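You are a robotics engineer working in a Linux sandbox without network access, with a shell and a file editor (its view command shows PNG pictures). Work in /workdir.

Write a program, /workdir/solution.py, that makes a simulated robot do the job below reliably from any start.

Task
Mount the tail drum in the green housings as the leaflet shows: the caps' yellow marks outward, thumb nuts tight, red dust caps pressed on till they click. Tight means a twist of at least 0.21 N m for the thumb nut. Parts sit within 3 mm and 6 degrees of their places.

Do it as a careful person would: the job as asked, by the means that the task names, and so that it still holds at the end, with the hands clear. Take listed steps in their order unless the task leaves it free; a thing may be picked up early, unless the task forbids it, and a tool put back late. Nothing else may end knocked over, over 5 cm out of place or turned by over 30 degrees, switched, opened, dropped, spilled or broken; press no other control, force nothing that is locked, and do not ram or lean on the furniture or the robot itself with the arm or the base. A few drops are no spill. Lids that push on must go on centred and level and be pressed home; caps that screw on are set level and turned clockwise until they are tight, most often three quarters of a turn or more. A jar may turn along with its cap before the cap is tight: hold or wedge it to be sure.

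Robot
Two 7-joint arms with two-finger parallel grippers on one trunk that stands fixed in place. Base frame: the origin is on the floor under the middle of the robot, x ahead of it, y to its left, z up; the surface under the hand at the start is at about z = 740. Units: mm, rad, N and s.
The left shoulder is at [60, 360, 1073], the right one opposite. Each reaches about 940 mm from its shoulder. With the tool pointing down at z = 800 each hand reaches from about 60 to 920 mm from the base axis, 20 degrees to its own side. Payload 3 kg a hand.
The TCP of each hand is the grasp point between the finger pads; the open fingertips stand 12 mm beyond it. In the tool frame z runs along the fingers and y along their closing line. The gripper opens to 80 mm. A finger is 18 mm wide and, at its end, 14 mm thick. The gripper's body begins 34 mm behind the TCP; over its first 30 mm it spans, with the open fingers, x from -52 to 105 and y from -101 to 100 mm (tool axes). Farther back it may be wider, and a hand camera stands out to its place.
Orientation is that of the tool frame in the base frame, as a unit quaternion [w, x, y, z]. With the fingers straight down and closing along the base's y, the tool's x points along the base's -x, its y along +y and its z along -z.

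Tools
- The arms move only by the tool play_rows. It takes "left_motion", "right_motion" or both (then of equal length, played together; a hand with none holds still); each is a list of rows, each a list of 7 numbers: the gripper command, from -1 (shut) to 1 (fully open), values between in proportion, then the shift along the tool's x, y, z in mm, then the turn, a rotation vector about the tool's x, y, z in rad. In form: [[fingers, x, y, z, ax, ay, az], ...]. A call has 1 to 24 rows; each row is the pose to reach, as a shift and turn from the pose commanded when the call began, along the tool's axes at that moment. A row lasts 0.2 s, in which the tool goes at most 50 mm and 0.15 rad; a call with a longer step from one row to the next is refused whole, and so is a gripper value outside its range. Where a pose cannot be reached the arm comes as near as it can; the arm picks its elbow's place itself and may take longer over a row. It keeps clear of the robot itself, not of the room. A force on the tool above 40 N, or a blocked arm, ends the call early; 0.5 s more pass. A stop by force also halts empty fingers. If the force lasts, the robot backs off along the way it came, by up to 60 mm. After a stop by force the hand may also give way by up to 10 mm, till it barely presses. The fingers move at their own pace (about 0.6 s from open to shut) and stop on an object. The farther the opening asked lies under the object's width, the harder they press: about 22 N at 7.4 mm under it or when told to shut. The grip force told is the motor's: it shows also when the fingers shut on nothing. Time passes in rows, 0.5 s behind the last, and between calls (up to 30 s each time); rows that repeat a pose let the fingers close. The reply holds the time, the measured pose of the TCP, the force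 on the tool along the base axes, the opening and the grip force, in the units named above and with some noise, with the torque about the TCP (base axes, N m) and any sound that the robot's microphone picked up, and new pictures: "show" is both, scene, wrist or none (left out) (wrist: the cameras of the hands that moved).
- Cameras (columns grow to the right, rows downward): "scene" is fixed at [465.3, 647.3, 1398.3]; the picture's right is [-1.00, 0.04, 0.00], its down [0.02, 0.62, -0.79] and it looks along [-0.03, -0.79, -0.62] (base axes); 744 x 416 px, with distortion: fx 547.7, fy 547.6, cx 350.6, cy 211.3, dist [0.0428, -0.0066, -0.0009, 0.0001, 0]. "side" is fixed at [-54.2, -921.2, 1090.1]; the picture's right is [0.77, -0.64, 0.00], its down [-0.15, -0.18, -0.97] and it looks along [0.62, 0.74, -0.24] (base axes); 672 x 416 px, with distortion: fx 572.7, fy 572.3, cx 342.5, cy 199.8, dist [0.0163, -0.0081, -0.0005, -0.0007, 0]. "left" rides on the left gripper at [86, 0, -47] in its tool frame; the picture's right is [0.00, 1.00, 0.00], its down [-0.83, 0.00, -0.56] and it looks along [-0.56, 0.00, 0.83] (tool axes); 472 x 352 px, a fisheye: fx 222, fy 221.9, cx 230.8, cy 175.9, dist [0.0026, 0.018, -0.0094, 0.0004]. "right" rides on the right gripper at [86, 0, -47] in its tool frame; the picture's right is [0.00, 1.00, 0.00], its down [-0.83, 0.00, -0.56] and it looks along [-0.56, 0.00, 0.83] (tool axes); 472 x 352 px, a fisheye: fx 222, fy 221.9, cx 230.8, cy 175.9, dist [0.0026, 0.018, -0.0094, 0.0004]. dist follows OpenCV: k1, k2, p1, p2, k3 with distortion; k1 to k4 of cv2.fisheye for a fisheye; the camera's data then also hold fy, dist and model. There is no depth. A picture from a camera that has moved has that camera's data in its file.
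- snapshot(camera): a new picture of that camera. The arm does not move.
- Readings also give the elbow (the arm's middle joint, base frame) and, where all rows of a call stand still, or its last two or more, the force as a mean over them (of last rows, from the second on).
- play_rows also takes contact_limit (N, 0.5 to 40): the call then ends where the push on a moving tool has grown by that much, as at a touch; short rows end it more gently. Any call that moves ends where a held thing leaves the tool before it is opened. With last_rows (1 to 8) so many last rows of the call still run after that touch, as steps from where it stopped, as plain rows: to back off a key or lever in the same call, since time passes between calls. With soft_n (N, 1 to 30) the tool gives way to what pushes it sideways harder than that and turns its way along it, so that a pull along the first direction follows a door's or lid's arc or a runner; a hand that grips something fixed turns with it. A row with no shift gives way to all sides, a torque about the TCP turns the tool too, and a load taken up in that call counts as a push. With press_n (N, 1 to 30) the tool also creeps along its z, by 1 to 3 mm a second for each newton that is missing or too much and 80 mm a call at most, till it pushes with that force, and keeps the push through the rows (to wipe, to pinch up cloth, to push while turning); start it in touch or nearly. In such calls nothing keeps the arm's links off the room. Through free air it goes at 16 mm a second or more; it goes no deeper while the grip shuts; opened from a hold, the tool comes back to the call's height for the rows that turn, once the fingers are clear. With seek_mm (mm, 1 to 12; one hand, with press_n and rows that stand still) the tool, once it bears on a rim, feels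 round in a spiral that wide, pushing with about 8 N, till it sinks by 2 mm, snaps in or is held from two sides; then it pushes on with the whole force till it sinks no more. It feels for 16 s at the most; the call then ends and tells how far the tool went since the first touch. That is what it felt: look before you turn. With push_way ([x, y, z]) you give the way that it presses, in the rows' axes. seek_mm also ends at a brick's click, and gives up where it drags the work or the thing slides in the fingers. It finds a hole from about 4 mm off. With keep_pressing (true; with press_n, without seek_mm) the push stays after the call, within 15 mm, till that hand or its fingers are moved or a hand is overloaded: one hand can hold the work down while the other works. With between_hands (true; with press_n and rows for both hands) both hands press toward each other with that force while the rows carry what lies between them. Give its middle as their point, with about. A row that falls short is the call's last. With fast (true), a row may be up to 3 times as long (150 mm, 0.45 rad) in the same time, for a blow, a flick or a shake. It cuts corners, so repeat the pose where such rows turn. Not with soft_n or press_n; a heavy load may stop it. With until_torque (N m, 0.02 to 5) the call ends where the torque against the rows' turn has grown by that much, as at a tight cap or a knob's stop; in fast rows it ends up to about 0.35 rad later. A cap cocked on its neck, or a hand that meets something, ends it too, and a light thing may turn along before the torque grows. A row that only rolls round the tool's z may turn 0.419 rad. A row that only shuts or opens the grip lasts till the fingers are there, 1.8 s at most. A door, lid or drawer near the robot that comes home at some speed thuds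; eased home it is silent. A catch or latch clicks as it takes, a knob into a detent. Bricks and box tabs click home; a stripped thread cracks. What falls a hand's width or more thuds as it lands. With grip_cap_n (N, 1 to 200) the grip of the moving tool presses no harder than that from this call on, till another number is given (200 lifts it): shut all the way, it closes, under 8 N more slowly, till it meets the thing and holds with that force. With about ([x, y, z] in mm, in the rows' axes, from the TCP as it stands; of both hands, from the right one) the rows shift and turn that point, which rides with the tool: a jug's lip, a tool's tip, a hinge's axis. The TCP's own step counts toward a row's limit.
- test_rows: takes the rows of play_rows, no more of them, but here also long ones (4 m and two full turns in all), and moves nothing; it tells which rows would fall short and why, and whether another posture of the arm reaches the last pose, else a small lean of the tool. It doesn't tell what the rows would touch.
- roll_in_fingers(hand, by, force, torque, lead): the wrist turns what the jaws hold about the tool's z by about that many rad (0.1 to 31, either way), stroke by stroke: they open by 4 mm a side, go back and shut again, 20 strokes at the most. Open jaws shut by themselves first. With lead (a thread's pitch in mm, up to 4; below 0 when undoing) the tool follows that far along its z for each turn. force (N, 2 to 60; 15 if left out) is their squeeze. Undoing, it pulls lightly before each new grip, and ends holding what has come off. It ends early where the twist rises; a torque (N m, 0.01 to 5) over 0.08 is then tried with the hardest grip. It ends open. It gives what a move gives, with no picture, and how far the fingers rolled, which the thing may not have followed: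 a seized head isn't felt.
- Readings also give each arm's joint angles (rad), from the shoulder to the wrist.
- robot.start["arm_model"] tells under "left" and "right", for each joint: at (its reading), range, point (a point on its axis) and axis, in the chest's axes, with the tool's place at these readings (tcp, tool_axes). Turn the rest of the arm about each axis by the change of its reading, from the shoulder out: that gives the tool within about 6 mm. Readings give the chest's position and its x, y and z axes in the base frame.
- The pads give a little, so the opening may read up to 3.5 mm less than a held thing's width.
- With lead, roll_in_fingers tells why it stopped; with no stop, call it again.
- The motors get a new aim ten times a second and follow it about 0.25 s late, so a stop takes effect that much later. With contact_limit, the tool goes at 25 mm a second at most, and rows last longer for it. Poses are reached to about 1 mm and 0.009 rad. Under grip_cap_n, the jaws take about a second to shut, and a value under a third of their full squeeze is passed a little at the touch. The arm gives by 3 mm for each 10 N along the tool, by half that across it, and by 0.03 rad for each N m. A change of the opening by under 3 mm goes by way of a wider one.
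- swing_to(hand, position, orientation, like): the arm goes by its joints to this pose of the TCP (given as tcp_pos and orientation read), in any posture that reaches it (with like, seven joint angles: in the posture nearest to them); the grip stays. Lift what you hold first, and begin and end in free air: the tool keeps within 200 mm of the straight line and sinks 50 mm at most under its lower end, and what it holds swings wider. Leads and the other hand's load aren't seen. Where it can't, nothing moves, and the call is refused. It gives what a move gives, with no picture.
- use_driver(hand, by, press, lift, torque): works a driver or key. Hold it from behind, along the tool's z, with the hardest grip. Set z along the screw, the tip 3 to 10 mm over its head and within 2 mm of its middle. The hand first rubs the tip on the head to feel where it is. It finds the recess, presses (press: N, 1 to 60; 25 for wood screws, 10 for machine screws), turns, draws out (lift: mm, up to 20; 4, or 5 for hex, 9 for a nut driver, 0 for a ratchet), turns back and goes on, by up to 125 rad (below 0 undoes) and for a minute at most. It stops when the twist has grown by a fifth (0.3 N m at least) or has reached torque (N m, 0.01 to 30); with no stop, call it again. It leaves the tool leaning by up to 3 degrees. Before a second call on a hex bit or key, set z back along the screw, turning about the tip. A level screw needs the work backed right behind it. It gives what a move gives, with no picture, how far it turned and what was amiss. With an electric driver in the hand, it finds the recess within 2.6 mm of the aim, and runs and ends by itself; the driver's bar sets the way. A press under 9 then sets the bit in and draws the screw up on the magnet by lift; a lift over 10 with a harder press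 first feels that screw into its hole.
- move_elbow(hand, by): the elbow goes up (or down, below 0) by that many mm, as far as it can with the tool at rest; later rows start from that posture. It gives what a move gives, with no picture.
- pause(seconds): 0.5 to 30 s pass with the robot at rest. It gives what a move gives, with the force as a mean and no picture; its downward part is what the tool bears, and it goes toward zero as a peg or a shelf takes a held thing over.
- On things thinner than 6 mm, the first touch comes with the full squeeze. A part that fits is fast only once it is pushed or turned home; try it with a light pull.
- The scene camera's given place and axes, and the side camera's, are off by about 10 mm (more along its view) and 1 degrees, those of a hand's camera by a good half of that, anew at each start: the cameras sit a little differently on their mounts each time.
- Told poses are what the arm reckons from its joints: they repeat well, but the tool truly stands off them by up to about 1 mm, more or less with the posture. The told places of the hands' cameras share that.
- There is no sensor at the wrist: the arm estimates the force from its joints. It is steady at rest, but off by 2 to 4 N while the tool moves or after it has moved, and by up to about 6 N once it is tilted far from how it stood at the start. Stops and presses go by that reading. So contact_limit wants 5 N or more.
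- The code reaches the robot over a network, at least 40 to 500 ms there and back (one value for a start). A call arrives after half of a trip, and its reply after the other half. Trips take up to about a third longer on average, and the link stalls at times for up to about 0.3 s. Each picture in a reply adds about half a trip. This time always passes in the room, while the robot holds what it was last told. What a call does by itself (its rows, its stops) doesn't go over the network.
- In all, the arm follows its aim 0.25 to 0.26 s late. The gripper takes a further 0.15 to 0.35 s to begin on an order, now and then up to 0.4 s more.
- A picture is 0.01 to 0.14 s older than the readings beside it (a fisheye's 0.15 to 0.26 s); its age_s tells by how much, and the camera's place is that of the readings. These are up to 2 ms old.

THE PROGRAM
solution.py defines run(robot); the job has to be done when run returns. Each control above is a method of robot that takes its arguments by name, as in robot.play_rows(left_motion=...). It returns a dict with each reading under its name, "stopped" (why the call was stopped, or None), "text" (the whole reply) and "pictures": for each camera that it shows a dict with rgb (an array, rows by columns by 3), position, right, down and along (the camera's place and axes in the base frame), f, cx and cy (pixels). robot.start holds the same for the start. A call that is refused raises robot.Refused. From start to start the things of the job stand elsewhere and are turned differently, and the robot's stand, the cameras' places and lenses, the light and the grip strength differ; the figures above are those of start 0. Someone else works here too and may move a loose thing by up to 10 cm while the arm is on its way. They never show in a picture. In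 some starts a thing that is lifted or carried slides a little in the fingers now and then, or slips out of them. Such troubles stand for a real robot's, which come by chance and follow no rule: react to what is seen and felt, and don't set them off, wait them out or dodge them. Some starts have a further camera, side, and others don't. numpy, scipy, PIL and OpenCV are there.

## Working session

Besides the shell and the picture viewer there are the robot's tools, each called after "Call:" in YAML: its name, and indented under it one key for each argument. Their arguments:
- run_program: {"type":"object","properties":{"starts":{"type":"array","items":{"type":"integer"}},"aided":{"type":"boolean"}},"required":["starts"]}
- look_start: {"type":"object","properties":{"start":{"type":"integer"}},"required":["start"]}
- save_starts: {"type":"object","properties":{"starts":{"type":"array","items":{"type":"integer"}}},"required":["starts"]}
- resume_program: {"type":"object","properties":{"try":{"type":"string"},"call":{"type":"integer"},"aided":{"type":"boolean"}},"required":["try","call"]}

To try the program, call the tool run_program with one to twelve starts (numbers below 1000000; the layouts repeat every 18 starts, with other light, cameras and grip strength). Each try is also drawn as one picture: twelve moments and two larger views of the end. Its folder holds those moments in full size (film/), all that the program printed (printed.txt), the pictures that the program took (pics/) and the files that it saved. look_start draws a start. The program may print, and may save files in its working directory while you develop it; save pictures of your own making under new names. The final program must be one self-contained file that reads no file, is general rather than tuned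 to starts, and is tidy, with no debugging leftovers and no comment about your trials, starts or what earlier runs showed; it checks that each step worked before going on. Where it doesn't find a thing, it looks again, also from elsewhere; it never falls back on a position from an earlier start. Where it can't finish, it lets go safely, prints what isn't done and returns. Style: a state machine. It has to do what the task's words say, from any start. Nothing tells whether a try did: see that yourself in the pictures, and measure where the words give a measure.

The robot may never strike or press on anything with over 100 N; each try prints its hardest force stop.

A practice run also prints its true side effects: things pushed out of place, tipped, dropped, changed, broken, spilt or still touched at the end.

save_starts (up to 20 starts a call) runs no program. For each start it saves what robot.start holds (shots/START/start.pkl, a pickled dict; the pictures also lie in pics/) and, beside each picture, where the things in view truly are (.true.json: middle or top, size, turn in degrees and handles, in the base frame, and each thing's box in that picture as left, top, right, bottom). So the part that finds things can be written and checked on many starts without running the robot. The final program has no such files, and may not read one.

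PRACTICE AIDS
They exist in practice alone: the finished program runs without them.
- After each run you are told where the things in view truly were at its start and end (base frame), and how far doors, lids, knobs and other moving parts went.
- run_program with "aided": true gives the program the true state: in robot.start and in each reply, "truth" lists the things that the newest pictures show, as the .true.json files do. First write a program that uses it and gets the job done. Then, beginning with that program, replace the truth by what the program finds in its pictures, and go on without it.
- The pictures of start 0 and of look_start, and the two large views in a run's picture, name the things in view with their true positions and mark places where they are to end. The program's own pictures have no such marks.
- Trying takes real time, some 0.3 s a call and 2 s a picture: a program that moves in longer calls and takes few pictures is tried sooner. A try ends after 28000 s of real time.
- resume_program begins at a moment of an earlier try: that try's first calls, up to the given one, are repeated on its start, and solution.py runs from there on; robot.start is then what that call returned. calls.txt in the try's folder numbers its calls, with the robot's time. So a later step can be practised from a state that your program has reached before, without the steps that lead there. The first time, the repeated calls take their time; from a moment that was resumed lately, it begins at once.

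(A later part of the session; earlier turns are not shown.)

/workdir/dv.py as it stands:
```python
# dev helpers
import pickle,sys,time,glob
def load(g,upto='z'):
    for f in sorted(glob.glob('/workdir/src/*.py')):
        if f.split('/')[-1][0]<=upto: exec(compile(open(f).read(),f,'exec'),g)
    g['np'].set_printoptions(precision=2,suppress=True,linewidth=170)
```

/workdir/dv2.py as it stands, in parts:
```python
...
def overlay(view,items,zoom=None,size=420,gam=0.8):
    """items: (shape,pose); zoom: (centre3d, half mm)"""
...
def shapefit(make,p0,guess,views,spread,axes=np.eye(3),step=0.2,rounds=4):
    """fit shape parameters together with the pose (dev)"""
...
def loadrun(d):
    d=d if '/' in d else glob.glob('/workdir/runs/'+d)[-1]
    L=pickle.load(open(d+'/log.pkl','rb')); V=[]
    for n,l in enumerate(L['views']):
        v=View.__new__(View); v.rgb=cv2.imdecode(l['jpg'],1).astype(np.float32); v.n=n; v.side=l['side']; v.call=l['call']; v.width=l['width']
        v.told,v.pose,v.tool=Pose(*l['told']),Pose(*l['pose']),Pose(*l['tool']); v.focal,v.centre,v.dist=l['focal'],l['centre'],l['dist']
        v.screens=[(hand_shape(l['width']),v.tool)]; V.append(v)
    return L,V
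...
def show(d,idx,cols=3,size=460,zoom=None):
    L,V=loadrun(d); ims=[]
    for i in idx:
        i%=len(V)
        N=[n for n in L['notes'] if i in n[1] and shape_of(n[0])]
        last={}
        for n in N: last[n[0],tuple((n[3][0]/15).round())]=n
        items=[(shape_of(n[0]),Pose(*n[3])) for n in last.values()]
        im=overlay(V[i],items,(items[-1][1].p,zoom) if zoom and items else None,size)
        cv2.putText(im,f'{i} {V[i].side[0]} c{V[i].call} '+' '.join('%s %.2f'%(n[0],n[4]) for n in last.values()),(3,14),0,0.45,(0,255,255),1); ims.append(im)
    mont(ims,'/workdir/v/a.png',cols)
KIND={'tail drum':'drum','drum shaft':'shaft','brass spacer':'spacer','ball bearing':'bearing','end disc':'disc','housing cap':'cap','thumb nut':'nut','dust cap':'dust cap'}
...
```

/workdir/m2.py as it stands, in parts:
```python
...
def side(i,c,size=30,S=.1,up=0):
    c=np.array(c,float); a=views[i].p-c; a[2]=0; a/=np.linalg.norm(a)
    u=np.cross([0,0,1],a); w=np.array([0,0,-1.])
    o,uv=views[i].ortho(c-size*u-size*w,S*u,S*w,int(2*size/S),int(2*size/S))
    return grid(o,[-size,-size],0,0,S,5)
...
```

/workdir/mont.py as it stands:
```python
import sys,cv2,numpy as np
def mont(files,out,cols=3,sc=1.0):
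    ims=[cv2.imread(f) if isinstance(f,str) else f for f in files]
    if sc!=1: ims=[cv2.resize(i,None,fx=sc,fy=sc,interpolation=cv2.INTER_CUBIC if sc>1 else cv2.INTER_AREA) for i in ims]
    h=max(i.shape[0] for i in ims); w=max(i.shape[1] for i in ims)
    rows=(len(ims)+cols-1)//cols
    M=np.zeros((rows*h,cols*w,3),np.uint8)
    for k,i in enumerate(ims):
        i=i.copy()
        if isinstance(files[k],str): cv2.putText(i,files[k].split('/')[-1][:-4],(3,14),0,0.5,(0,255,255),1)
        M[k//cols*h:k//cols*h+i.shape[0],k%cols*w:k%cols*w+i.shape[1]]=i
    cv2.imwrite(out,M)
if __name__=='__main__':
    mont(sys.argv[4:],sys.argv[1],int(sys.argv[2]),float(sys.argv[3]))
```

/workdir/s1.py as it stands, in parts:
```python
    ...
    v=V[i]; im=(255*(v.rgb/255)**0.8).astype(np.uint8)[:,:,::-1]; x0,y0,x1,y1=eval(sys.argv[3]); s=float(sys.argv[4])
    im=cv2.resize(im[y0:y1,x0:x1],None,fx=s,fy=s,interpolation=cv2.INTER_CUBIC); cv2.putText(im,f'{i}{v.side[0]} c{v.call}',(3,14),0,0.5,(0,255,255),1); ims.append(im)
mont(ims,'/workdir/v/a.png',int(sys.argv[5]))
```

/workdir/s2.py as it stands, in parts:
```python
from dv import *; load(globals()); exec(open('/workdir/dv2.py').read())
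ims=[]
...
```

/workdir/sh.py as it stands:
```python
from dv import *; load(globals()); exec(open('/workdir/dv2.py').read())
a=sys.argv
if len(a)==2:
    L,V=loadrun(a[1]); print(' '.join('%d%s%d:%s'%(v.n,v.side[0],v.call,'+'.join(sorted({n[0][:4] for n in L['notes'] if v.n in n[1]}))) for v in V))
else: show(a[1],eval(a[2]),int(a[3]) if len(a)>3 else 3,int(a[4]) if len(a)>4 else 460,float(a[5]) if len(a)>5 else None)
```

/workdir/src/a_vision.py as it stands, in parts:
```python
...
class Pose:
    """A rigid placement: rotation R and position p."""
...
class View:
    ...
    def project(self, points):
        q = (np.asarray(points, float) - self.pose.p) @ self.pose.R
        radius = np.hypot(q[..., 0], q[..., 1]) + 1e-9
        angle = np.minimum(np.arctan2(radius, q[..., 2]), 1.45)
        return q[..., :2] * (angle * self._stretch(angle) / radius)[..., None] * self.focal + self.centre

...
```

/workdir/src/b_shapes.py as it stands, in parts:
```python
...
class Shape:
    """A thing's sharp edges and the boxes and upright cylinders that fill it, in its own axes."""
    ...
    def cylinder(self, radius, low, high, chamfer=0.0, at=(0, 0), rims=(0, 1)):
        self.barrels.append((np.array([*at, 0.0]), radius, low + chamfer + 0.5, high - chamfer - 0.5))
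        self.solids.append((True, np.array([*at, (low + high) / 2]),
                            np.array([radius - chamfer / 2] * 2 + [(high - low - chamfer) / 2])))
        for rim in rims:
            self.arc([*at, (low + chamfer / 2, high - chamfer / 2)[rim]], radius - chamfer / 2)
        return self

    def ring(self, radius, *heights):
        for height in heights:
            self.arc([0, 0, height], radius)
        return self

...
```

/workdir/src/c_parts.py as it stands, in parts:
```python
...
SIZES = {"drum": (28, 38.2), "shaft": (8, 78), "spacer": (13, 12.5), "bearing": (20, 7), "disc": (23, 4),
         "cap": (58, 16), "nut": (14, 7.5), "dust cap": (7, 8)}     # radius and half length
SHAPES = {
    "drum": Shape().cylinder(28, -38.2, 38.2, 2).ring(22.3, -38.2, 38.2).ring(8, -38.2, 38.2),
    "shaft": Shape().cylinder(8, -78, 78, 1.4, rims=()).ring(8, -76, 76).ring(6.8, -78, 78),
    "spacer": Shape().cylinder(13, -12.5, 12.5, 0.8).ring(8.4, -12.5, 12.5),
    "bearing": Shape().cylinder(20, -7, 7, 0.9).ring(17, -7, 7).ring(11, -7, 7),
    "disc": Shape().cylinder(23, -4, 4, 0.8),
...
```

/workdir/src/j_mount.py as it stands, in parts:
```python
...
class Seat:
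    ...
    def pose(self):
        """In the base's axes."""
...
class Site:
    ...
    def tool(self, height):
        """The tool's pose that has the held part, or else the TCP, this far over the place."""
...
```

```bash
cd /workdir; sed -n 62,175p runs/017_start1/printed.txt | grep -v "None 0\.\|^stock\|   truth" | cut -c1-170
```

```text
STATE SEAT t340 call 152
   base v81 [710.51 -29.76 784.62] -0.06 0.82 1
   base v82 [710.85 -29.76 784.76] -0.02 0.81 2
   lowered drum -0.9
   base v83 [710.59 -29.95 784.59] -0.10 0.78 1
   find v83 drum [ 0.09 -2.02 -1.46] 0.70
STATE DISCS t360 call 161
   base v84 [710.37 -29.53 784.46] -0.08 0.65 1
   base v85 [710.5  -29.46 784.58] -0.08 0.63 2
   find v85 left bearing [0.06 0.29 0.03] 0.73
pick left disc cost 0.3 True [535.54 188.82 779.85] moved [-0.05  0.5   0.02] merit 0.63 w 7.2 [ 0.31  0.   25.17] t380
   hold v88 disc SLID [ 0.31  0.   25.17] firm [ 3.62  0.39 -5.83] free [ 5.3   0.44 -8.18] ax [-0.   -0.   -0.03] 0.82
   base v88 [709.86 -29.88 784.74] 0.01 0.82 1
   hold v89 disc  [ 3.92  0.39 19.34] firm [ 0.03 -0.25  0.05] free [-0.18 -0.29  0.14] ax [0.01 0.   0.01] 0.71
   base v89 [709.96 -29.84 784.57] -0.07 0.80 2
   [178 t390] play_rows stopped in row 8 (left hand): TOUCH []
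   [179 t398] play_rows stopped in row 2 (left hand): it sank and bears again, or is held from two sides ['the left tool went since the first touch: [-3.7, -0.6, -2.6]']
TROUBLE While fitting the end discs: the disc stopped 12 mm over its seat. t400 call 180 views 90
STATE RECOVER t400 call 180
STATE DISCS t410 call 185
   hold v98 disc  [ 3.92  0.39 19.34] firm [-0.02  0.3  -0.06] free [ 1.46  0.36 -2.2 ] ax [ 0.01 -0.   -0.01] 0.68
   base v98 [710.68 -29.89 784.88] -0.06 0.79 1
   hold v99 disc  [ 3.92  0.39 19.34] firm [0.24 0.8  0.18] free [0.27 0.81 0.22] ax [ 0.01 -0.   -0.03] 0.65
   base v99 [710.62 -29.97 784.83] -0.10 0.79 2
   [193 t427] play_rows stopped in row 9 (left hand): TOUCH []
   [194 t433] play_rows stopped in row 2 (left hand): it sank and bears again, or is held from two sides ['the left tool went since the first touch: [3.8, -0.1, -0.1]']
TROUBLE While fitting the end discs: the disc stopped 11 mm over its seat. t434 call 195 views 100
STATE RECOVER t434 call 195
STATE DISCS t448 call 201
   hold v108 disc  [ 3.92  0.39 19.34] firm [ 0.01 -0.17 -0.11] free [ 0.99 -0.11 -1.47] ax [ 0.01 -0.   -0.  ] 0.76
   base v108 [710.11 -29.93 784.66] -0.03 0.82 1
   hold v109 disc  [ 3.92  0.39 19.34] firm [-0.07 -0.21 -0.02] free [-0.33 -0.28  0.2 ] ax [-0.  0.  0.] 0.64
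   base v109 [710.   -29.77 784.55] -0.09 0.79 2
   [208 t460] play_rows stopped in row 8 (left hand): TOUCH []
   [209 t467] play_rows stopped in row 2 (left hand): it sank and bears again, or is held from two sides ['the left tool went since the first touch: [-5.4, -0.5, -2.8]']
TROUBLE While fitting the end discs: the disc stopped 12 mm over its seat. t469 call 210 views 110
STATE RECOVER t469 call 210
STATE DISCS t479 call 215
   hold v118 disc  [ 3.92  0.39 19.34] firm [ 0.06  0.01 -0.16] free [ 1.19  0.04 -1.78] ax [ 0.01 -0.   -0.02] 0.77
   base v118 [710.1  -29.87 784.3 ] -0.05 0.82 1
   hold v119 disc  [ 3.92  0.39 19.34] firm [-0.12 -0.21 -0.02] free [-0.41 -0.3   0.18] ax [-0.04 -0.    0.02] 0.85
   base v119 [709.98 -29.89 784.37] -0.11 0.80 2
   [222 t491] play_rows stopped in row 9 (left hand): TOUCH []
   [223 t509] play_rows  ['the left tool went since the first touch: [-4.1, 3.6, -0.8]']
TROUBLE While fitting the end discs: the disc stopped 12 mm over its seat. t510 call 224 views 120
STATE RECOVER t510 call 224
STATE DISCS t520 call 229
   hold v128 disc SLID [ 3.92  0.39 19.34] firm [-5.26 -1.1   5.62] free [-6.28 -1.16  6.45] ax [0.01 0.   0.02] 0.63
   base v128 [709.93 -29.8  784.64] -0.02 0.81 1
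   hold v129 disc  [-1.34 -0.71 24.96] firm [ 0.08 -0.21  0.09] free [-0.73 -0.29  0.62] ax [-0.   -0.    0.05] 0.78
   base v129 [709.87 -29.71 784.73] -0.08 0.80 2
   [236 t532] play_rows stopped in row 3 (left hand): TOUCH []
   [237 t538] play_rows stopped in row 2 (left hand): it sank and bears again, or is held from two sides ['the left tool went since the first touch: [-0.2, 2.2, -36.0]']
   lowered disc 5.9
   base v130 [709.78 -29.89 784.7 ] -0.13 0.76 2
   find v130 left disc [-0.44  0.07  0.28] 0.81
STATE DISCS t543 call 240
   base v131 [708.92 -30.56 784.81] 0.14 0.63 1
   base v132 [708.71 -30.32 784.92] 0.21 0.62 2
   find v132 right bearing [ 0.02 -1.63  0.05] 0.65
   base v133 [708.69 -30.38 784.87] 0.22 0.62 2
   find v133 right bearing [ 0.11 -1.06  0.1 ] 0.65
pick right disc cost 0.3 True [ 558.12 -285.85  779.87] moved [-0.22  0.32  0.01] merit 0.63 w 7.2 [ 1.04  0.   26.01] t576
   hold v136 disc SLID [ 1.04  0.   26.01] firm [ 2.68 -0.01 -4.14] free [ 2.97 -0.08 -4.45] ax [-0.01 -0.    0.01] 0.80
   base v136 [708.69 -30.99 784.83] 0.27 0.75 1
   hold v137 disc  [ 3.72 -0.01 21.88] firm [ 0.17 -0.09 -0.07] free [ 1.79 -0.07 -2.05] ax [ 0.   -0.    0.02] 0.74
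   base v137 [708.81 -30.81 784.81] 0.27 0.72 2
   [262 t585] play_rows stopped in row 9 (right hand): TOUCH []
   [263 t592] play_rows stopped in row 2 (right hand): it sank and bears again, or is held from two sides ['the right tool went since the first touch: [-2.3, -0.3, -2.4]'
   lowered disc 9.5
   base v138 [708.89 -30.71 784.86] 0.31 0.71 2
   find v138 right disc [-0.56  0.27  0.14] 0.65
STATE CAPS t596 call 266
pick left cap cost 0.1 True [782.86 155.81 739.78] moved [ 0.42  0.51 -0.17] merit 0.67 w 31.9 [ 0.67 -0.   28.73] t611
   hold v141 cap  [ 0.67 -0.   28.73] firm [ 0.1 -0.1 -0.4] free [ 0.22 -0.11 -0.58] ax [-0.26 -0.01  0.  ] 0.75
   base v141 [710.91 -30.03 784.83] -0.11 0.81 1
   hold v142 cap  [ 0.67 -0.   28.73] firm [ 0.08 -0.1  -0.26] free [ 0.22 -0.13 -0.45] ax [-0.23 -0.01  0.  ] 0.75
   base v142 [710.79 -30.15 784.87] -0.17 0.78 2
   [276 t621] play_rows stopped in row 4 (left hand): TOUCH []
   [277 t628] play_rows stopped in row 2 (left hand): it sank and bears again, or is held from two sides ['the left tool went since the first touch: [-1.7, 0.7, 0.2]']
   lowered cap -1.1
   base v143 [710.49 -30.22 784.6 ] -0.25 0.67 2
   find v143 left cap [-0.79  0.13 -1.28] 0.72
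STATE CAPS t638 call 281
pick right cap cost 0.1 True [ 695.05 -239.68  739.71] moved [ 0.    0.59 -0.1 ] merit 0.65 w 31.9 [-0.14 -0.   27.57] t652
   hold v146 cap  [-0.14 -0.   27.57] firm [-0.06  0.13 -0.15] free [-0.12  0.13 -0.14] ax [0.41 0.01 0.  ] 0.70
   base v146 [708.82 -30.85 784.92] 0.36 0.64 1
   hold v147 cap  [-0.14 -0.   27.57] firm [-0.09  0.11 -0.21] free [-0.05  0.11 -0.25] ax [0.29 0.01 0.  ] 0.69
   base v147 [708.64 -30.92 784.89] 0.44 0.65 2
   lowered cap -0.4
   base v148 [708.39 -30.74 785.  ] 0.46 0.57 2
   find v148 right cap [ 0.26 -0.74 -0.85] 0.71
STATE NUTS t676 call 298
pick left nut cost 0.0 True [734.78 278.79 747.58] moved [-0.3   0.87  0.08] merit 0.60 w 27.0 [ 0.82  0.   11.73] t690
   hold v151 nut  [ 0.82  0.   11.73] firm [-0.21 -0.24 -0.4 ] free [ 1.3   0.01 -1.56] ax [-0.21  0.   -0.  ] 0.76
   base v151 [710.46 -30.63 784.74] 0.15 0.77 1
   hold v152 nut  [ 0.82  0.   11.73] firm [-0.2  -0.21 -0.44] free [ 1.25  0.01 -1.54] ax [-0.22  0.01 -0.  ] 0.77
   base v152 [710.47 -30.71 784.94] 0.16 0.78 2
   [310 t700] play_rows stopped in row 4 (left hand): TOUCH []
   [311 t704] play_rows stopped in row 2 (left hand): it sank and bears again, or is held from two sides ['the left tool went since the first touch: [-0.7, 0.5, 0.0]']
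   lowered nut 6.7
   base v153 [710.26 -30.79 784.9 ] 0.25 0.71 1
TROUBLE While fitting and tightening the thumb nuts: the left near nut is not on its stud. t707 call 313 views 154
```

```bash
cd /workdir; cat > s3.py <<'E'
from dv import *; load(globals()); exec(open('/workdir/dv2.py').read())
# s3.py RUN "[idx]" half scale cols : crops around the TCP
L,V=loadrun(sys.argv[1]); ims=[]; h=int(sys.argv[3]); s=float(sys.argv[4])
for i in eval(sys.argv[2]):
    v=V[i]; im=(255*(v.rgb/255)**0.8).astype(np.uint8)[:,:,::-1]; c=v.project(v.tool([0,0,10])).astype(int)
    M=np.array([[s,0,-(c[0]-h)*s],[0,s,-(c[1]-h)*s]],float); im=cv2.warpAffine(im,M,(int(2*h*s),int(2*h*s)),flags=cv2.INTER_CUBIC)
    cv2.putText(im,f'{i}{v.side[0]} c{v.call}',(3,14),0,0.5,(0,255,255),1); ims.append(im)
mont(ims,'/workdir/v/a.png',int(sys.argv[5]))
E
python s3.py 017_start1 "[87,88,89,128,135,136,137,51,52,53,173,174,175,152,153]" 75 2 5
```

```text
(no output)
```

View /workdir/v/a.png

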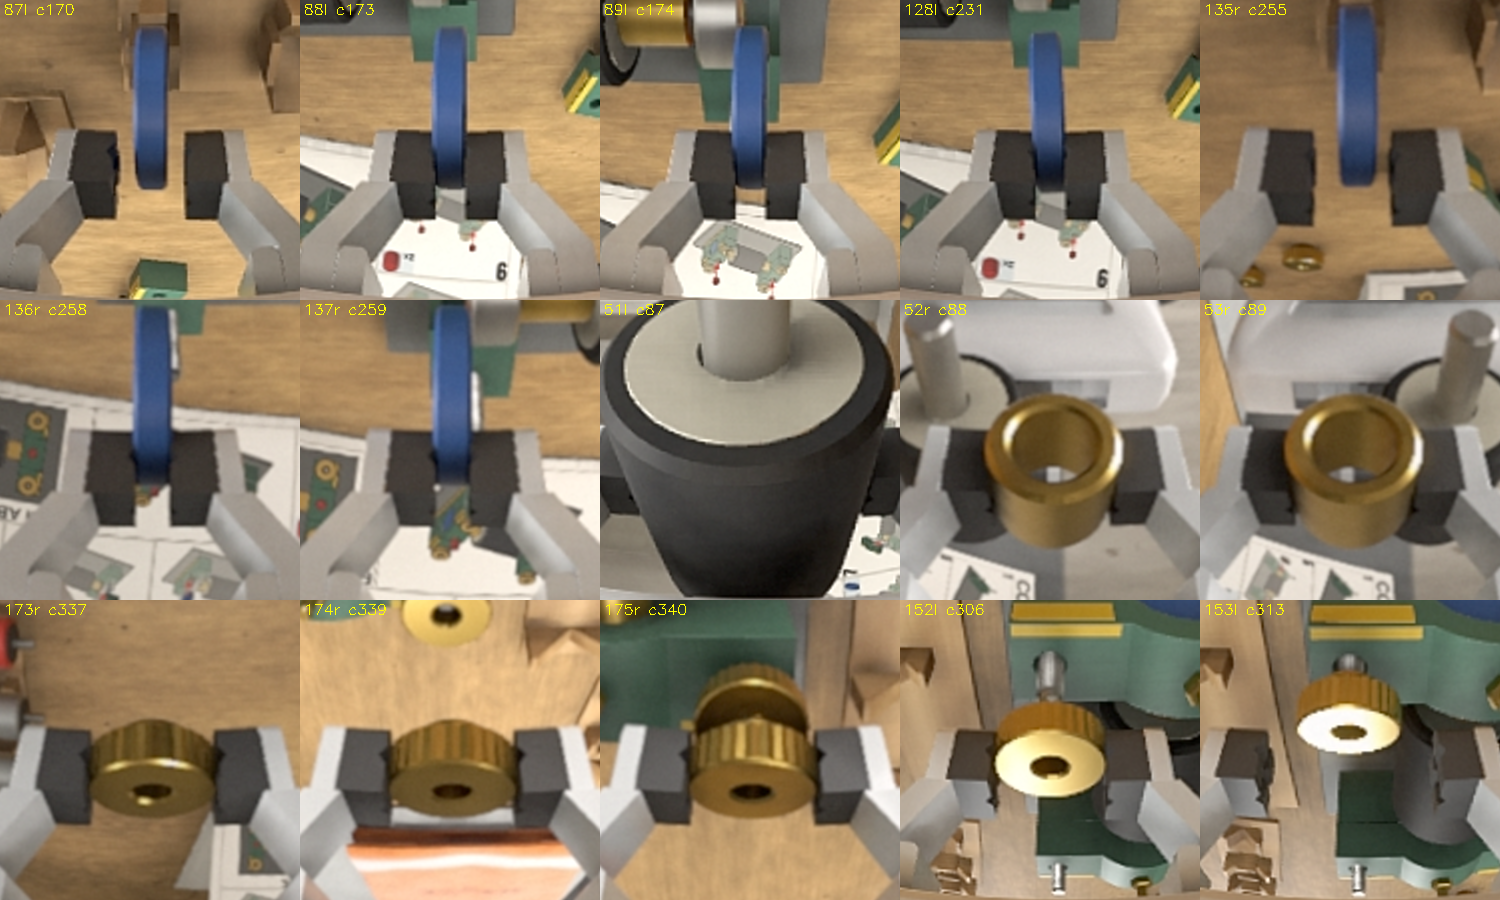

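```bash
cd /workdir; grep -h -i "torque\|twist\|N m" runs/01[3-6]_start0/printed.txt | cut -c1-220 | head -30; grep -h "roll_in" runs/017_start[24]/printed.txt | cut -c1-150 | head -20
```

```text
left_torque: [0.07, 0.11, -0.19]
right_torque: [-0.14, 0.13, -0.03]
left_torque: [-0.12, 0.0, -0.27]
right_torque: [-0.21, -0.03, 0.1]
left_torque: [0.03, 0.06, -0.02]
right_torque: [-0.09, 0.13, 0.11]
left_torque: [-0.06, 0.12, -0.06]
right_torque: [-0.05, 0.12, 0.03]
left_torque: [-0.1, -0.03, -0.21]
right_torque: [-0.17, 0.06, 0.13]
left_torque: [-0.06, 0.26, -0.04]
right_torque: [0.04, 0.02, 0.04]
['time_s: 597.6', 'right_tcp_pos: [515.2, -206.0, 828.6]', 'right_orientation: [-0.004, 0.87, 0.492, 0.009]', 'right_ft_force: [-0.5, 1.1, -0.1]', 'right_mean force: [-1.21, 1.31, -0.48]', 'right_torque: [-0.18, -0.03, 0
['time_s: 663.0', 'right_tcp_pos: [514.3, -205.7, 825.0]', 'right_orientation: [-0.007, 0.875, 0.485, 0.014]', 'right_ft_force: [0.3, 2.9, 1.5]', 'right_mean force: [0.33, 2.78, 1.24]', 'right_torque: [-0.29, 0.0, 0.09]'
   [228 t702] roll_in_fingers the twist at the wrist rose to the torque asked for ['fingers rolled: 3.665', 'strokes: 4']
['time_s: 702.1', 'right_tcp_pos: [514.1, -205.9, 825.9]', 'right_orientation: [0.009, -0.181, 0.983, 0.004]', 'right_ft_force: [-1.0, 1.6, 0.4]', 'right_mean force: [-1.25, 1.45, 0.27]', 'right_torque: [-0.2, -0.1, 0.06
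  File "solution.py", line 1709, in main
  roll g0.1 a0.40 {'until_torque': 0.04} -> end -23.1 deg tz -0.02 [169.0] []
  roll g0.1 a0.40 {'until_torque': 0.08} -> STOP -22.9 deg tz 0.16 [169.0] []
  roll g0.1 a0.40 {'until_torque': 0.12} -> end -22.7 deg tz 0.0 [169.0] []
  roll g0.1 a0.40 {'until_torque': 0.2} -> end -22.6 deg tz 0.08 [169.0] []
  roll g-1.0 a0.35 {'until_torque': 0.06} -> STOP -2.9 deg tz 0.14 [-167.0] []
  roll g-1.0 a0.35 {'until_torque': 0.1} -> STOP -14.0 deg tz 0.05 [179.0] []
  roll g-1.0 a0.35 {'until_torque': 0.14} -> STOP -2.6 deg tz -0.02 [176.0] []
  roll g-1.0 a0.35 {'until_torque': 0.18} -> STOP -2.8 deg tz -0.06 [173.0] []
  roll g-1.0 a0.35 {'until_torque': 0.22} -> STOP -1.9 deg tz 0.1 [174.0] []
  roll g-1.0 a0.35 {'until_torque': 0.26} -> STOP -10.1 deg tz 0.0 [172.0] []
  roll g-1.0 a0.35 {'until_torque': 0.3} -> end -19.6 deg tz 0.27 [169.0] []
  roll g-1.0 a0.35 {'until_torque': 0.35} -> end -20.0 deg tz 0.1 [168.0] []
  roll g-1.0 a0.35 {'until_torque': 0.4} -> STOP -6.3 deg tz 0.22 [168.0] []
   [222 t566] roll_in_fingers  ['fingers rolled: 18.5', 'strokes: 7']
   [225 t632] roll_in_fingers  ['fingers rolled: 15.708', 'strokes: 6']
   [228 t672] roll_in_fingers the twist at the wrist rose to the torque asked for ['fingers rolled: 4.433', 'strokes: 4']
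   [230 t689] roll_in_fingers  ['fingers rolled: 2.007', 'strokes: 3']
   [230 t610] roll_in_fingers  ['fingers rolled: 18.675', 'strokes: 7']
   [233 t675] roll_in_fingers  ['fingers rolled: 15.708', 'strokes: 6']
   [236 t732] roll_in_fingers  ['fingers rolled: 9.879', 'strokes: 5']
   [239 t764] roll_in_fingers the twist at the wrist rose to the torque asked for ['fingers rolled: 3.683', 'strokes: 4']
   [241 t773] roll_in_fingers  ['fingers rolled: 2.007', 'strokes: 2']
   [258 t875] roll_in_fingers  ['fingers rolled: 20.071', 'strokes: 7']
   [261 t943] roll_in_fingers  ['fingers rolled: 15.708', 'strokes: 6']
   [264 t987] roll_in_fingers  ['fingers rolled: 6.789', 'strokes: 4']
   [267 t1012] roll_in_fingers  ['fingers rolled: 3.997', 'strokes: 3']
   [270 t1036] roll_in_fingers  ['fingers rolled: 3.997', 'strokes: 3']
   [273 t1072] roll_in_fingers  ['fingers rolled: 3.997', 'strokes: 4']
   [276 t1111] roll_in_fingers the twist at the wrist rose to the torque asked for ['fingers rolled: 3.351', 'strokes: 4']
   [278 t1121] roll_in_fingers  ['fingers rolled: 2.007', 'strokes: 2']
   [295 t1225] roll_in_fingers  ['fingers rolled: 19.199', 'strokes: 7']
   [298 t1293] roll_in_fingers  ['fingers rolled: 15.708', 'strokes: 6']
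   [301 t1345] roll_in_fingers it turns too hard, or the strokes slip, at about 0.26 N m ['fingers rolled: 6.423', 'strokes: 5']
```

```bash
cd /workdir; grep -A5 "base v153" runs/017_start1/printed.txt | cut -c1-100; python sh.py 017_start1 "[153,152,88]" 3 450 32
```

```text
   base v153 [710.26 -30.79 784.9 ] 0.25 0.71 1
   find v153 left near nut None 0.35
   find v153 left near nut None 0.26
   find v153 left near nut None 0.32
TROUBLE While fitting and tightening the thumb nuts: the left near nut is not on its stud. t707 call
   truth drum(710,-31,783|90,8) shaft(710,-29,783|90,125) spacer(710,20,783|90,171) bearing(710,43,7
```

View /workdir/v/a.png

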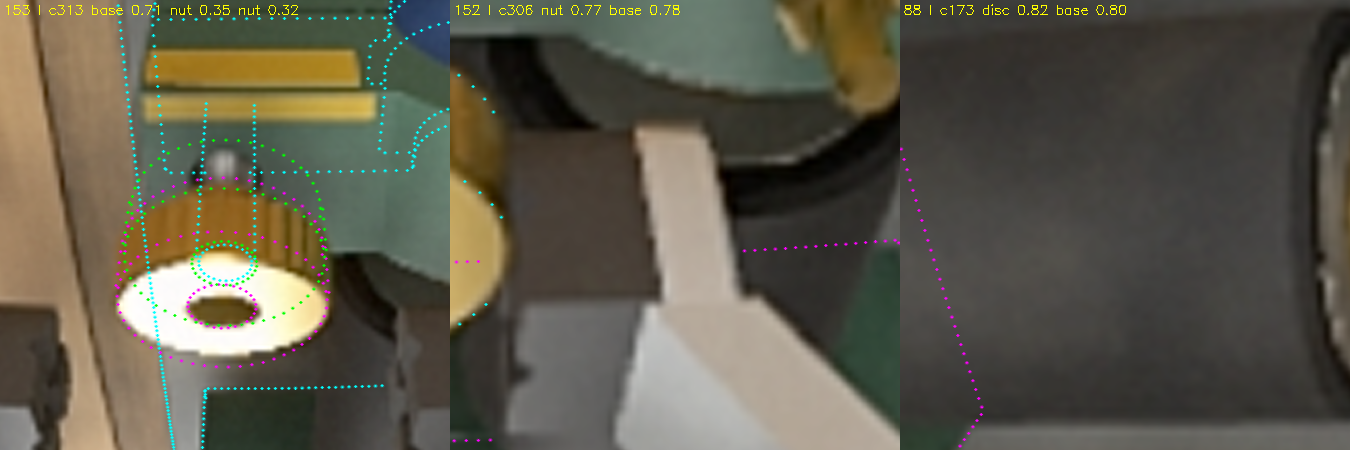

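```bash
cd /workdir; cat > s2.py <<'E'
from dv import *; load(globals()); exec(open('/workdir/dv2.py').read())
ims=[]
for run in ('017_start1','017_start2','017_start4'):
    L,V=loadrun(run)
    for kind in ('spacer','bearing','disc','nut'):
        N=[n for n in L['notes'] if n[0]==kind and len(n[1])==2 and V[n[1][1]].call-V[n[1][0]].call==2 and n[4]>0.3]
        n=N[0]; v=V[n[1][1]]; p=Pose(*n[3])
        ims.append(overlay(v,[(SHAPES[kind],p)],(p.p,max(SIZES[kind])*1.3),390))
mont(ims,'/workdir/v/a.png',4)
E
python s2.py
```

```text
(no output)
```

View /workdir/v/a.png

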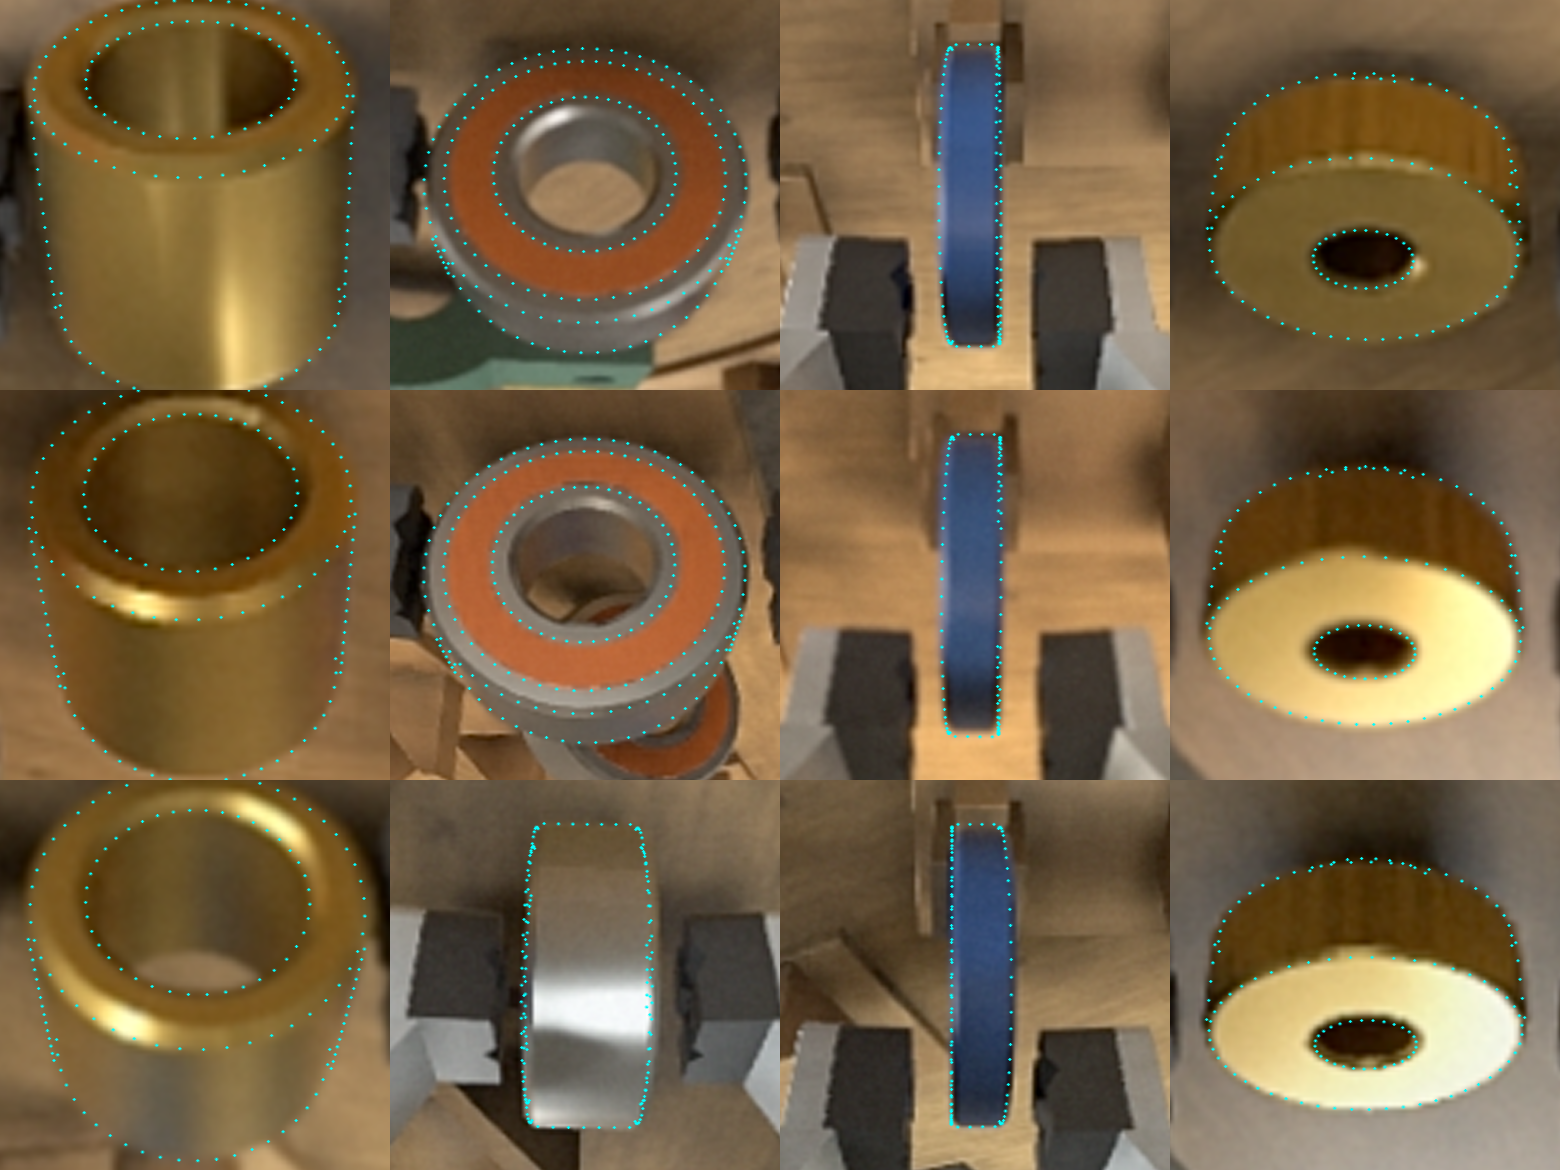

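```bash
cd /workdir; cat > s2.py <<'E'
from dv import *; load(globals()); exec(open('/workdir/dv2.py').read())
def cyl(r,h,c): return Shape().cylinder(r,-h,h,c,rims=()).ring(r,c-h,h-c).ring(r-c,-h,h)
M={'spacer':(lambda c,b:cyl(13,12.5,c).ring(b,-12.5,12.5),[1.4,9.2]),
   'bearing':(lambda c,o,i,b:Shape().cylinder(20,-7,7,c).ring(o,-7,7).ring(i,-7,7).ring(b,-7,7),[0.9,16.5,11.5,9.2]),
   'disc':(lambda r,h:Shape().cylinder(r,-h,h,0.01),[22.7,4]),
   'nut':(lambda r,lo,b:Shape().cylinder(r,lo,7.5,0.6).ring(b,7.5).cylinder(8,-7.5,lo,rims=(0,)),[13.9,-2.8,4.4])}
out={k:[] for k in M}
for run in ('017_start0','017_start1','017_start2','017_start4'):
    L,V=loadrun(run)
    for kind in M:
        N=[n for n in L['notes'] if n[0]==kind and len(n[1])==2 and V[n[1][1]].call-V[n[1][0]].call==2 and n[4]>0.42]
        for n in N[:3]:
            vs=[V[i] for i in n[1]]; p=Pose(*n[3]); z={'spacer':753,'bearing':760,'disc':780,'nut':747.5}[kind]
            q,f=shapefit(*M[kind],p,vs,[1.5,1.5,1.5,.3,.3,2],rounds=5)
            print(run[-1],kind,q,'old z %.2f s %.2f new z %.2f s %.2f'%(p.p[2]-z,n[4],f.pose.p[2]-z,f.support),vs[1].tool.R.T@(f.pose.p-p.p)); out[kind].append(q)
for k in out: print(k,np.median(out[k],0))
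E
python s2.py
```

```text
0 spacer [1.23 9.34] old z 0.44 s 0.62 new z 0.71 s 0.63 [ 1.26 -0.04 -0.27]
0 spacer [1.22 9.39] old z 0.73 s 0.52 new z 1.25 s 0.58 [ 1.48 -0.39 -0.6 ]
0 bearing [ 0.81 16.66 11.33  9.18] old z 1.00 s 0.66 new z 0.83 s 0.70 [0.06 0.15 0.17]
0 bearing [ 0.74 16.65 11.33  9.24] old z 0.57 s 0.61 new z 0.74 s 0.68 [ 0.32  0.28 -0.17]
1 spacer [0.7  8.87] old z -0.42 s 0.67 new z -0.37 s 0.64 [ 0.45 -0.01  0.06]
1 spacer [1.15 9.08] old z 0.14 s 0.42 new z 0.23 s 0.39 [ 1.22 -0.03 -0.09]
1 spacer [1.1  8.45] old z -0.30 s 0.45 new z -0.51 s 0.42 [ 0.53 -0.03  0.21]
1 bearing [ 0.72 16.76 11.36  9.34] old z 0.71 s 0.61 new z 0.46 s 0.64 [-0.08  0.17  0.25]
1 bearing [ 0.42 16.63 11.42  9.13] old z 0.46 s 0.58 new z 0.19 s 0.63 [0.26 0.2  0.27]
1 disc [22.62  3.96] old z 0.17 s 0.74 new z -0.20 s 0.87 [-0.74 -0.15  0.37]
1 disc [22.59  3.98] old z 0.01 s 0.70 new z 0.43 s 0.77 [-0.17  0.02 -0.42]
1 nut [14.37 -1.7   4.33] old z 0.54 s 0.67 new z -0.05 s 0.75 [-0.48  0.2   0.59]
1 nut [14.25 -1.68  4.1 ] old z 0.96 s 0.52 new z 1.13 s 0.59 [ 0.76 -0.3  -0.17]
2 spacer [1.14 9.34] old z -0.03 s 0.63 new z 0.07 s 0.62 [ 1.09  0.01 -0.1 ]
2 spacer [1.02 9.5 ] old z -0.22 s 0.64 new z -0.04 s 0.60 [ 1.17  0.07 -0.18]
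2 spacer [1.14 9.54] old z -0.32 s 0.61 new z -0.11 s 0.63 [ 1.19 -0.02 -0.21]
2 bearing [ 0.62 16.81 11.44  9.22] old z 0.08 s 0.65 new z 0.04 s 0.71 [0.13 0.08 0.04]
2 bearing [ 0.9  16.66 11.32  9.15] old z 0.68 s 0.65 new z 0.46 s 0.68 [0.05 0.09 0.22]
2 disc [22.88  3.9 ] old z 1.01 s 0.70 new z -1.60 s 0.81 [-2.48 -0.21  2.61]
2 disc [22.56  3.94] old z -0.52 s 0.68 new z -0.48 s 0.87 [-0.68 -0.11 -0.04]
2 nut [13.76 -2.83  4.52] old z 0.77 s 0.78 new z 0.94 s 0.80 [ 0.21 -0.01 -0.17]
4 spacer [1.32 9.43] old z 0.41 s 0.55 new z 0.30 s 0.54 [1.06 0.08 0.11]
4 spacer [1.21 9.52] old z 0.19 s 0.59 new z 0.24 s 0.58 [ 0.89  0.11 -0.05]
4 bearing [ 1.08 14.51 14.11 13.47] old z 0.07 s 0.51 new z 0.58 s 0.55 [ 0.73 -0.06 -0.33]
4 bearing [ 0.61 16.79 11.38  9.35] old z 0.51 s 0.59 new z 0.18 s 0.64 [-0.09  0.12  0.34]
4 bearing [ 0.79 16.8  11.32  9.38] old z 0.33 s 0.59 new z 0.51 s 0.59 [ 0.23  0.17 -0.18]
4 disc [22.61  3.97] old z -0.13 s 0.71 new z -1.14 s 0.86 [-1.26  0.33  1.02]
4 disc [22.48  3.97] old z -0.31 s 0.68 new z -0.05 s 0.80 [-0.45  0.29 -0.27]
4 nut [13.78 -2.88  4.83] old z 0.53 s 0.79 new z 0.55 s 0.85 [ 0.16 -0.06 -0.02]
4 nut [14.18 -2.01  4.64] old z 0.85 s 0.64 new z 0.43 s 0.68 [-0.27  0.17  0.42]
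4 nut [14.02 -2.22  4.39] old z 0.70 s 0.65 new z 0.62 s 0.67 [0.08 0.11 0.07]
spacer [1.15 9.37]
bearing [ 0.74 16.66 11.36  9.24]
disc [22.6   3.96]
nut [14.1  -2.12  4.45]
```

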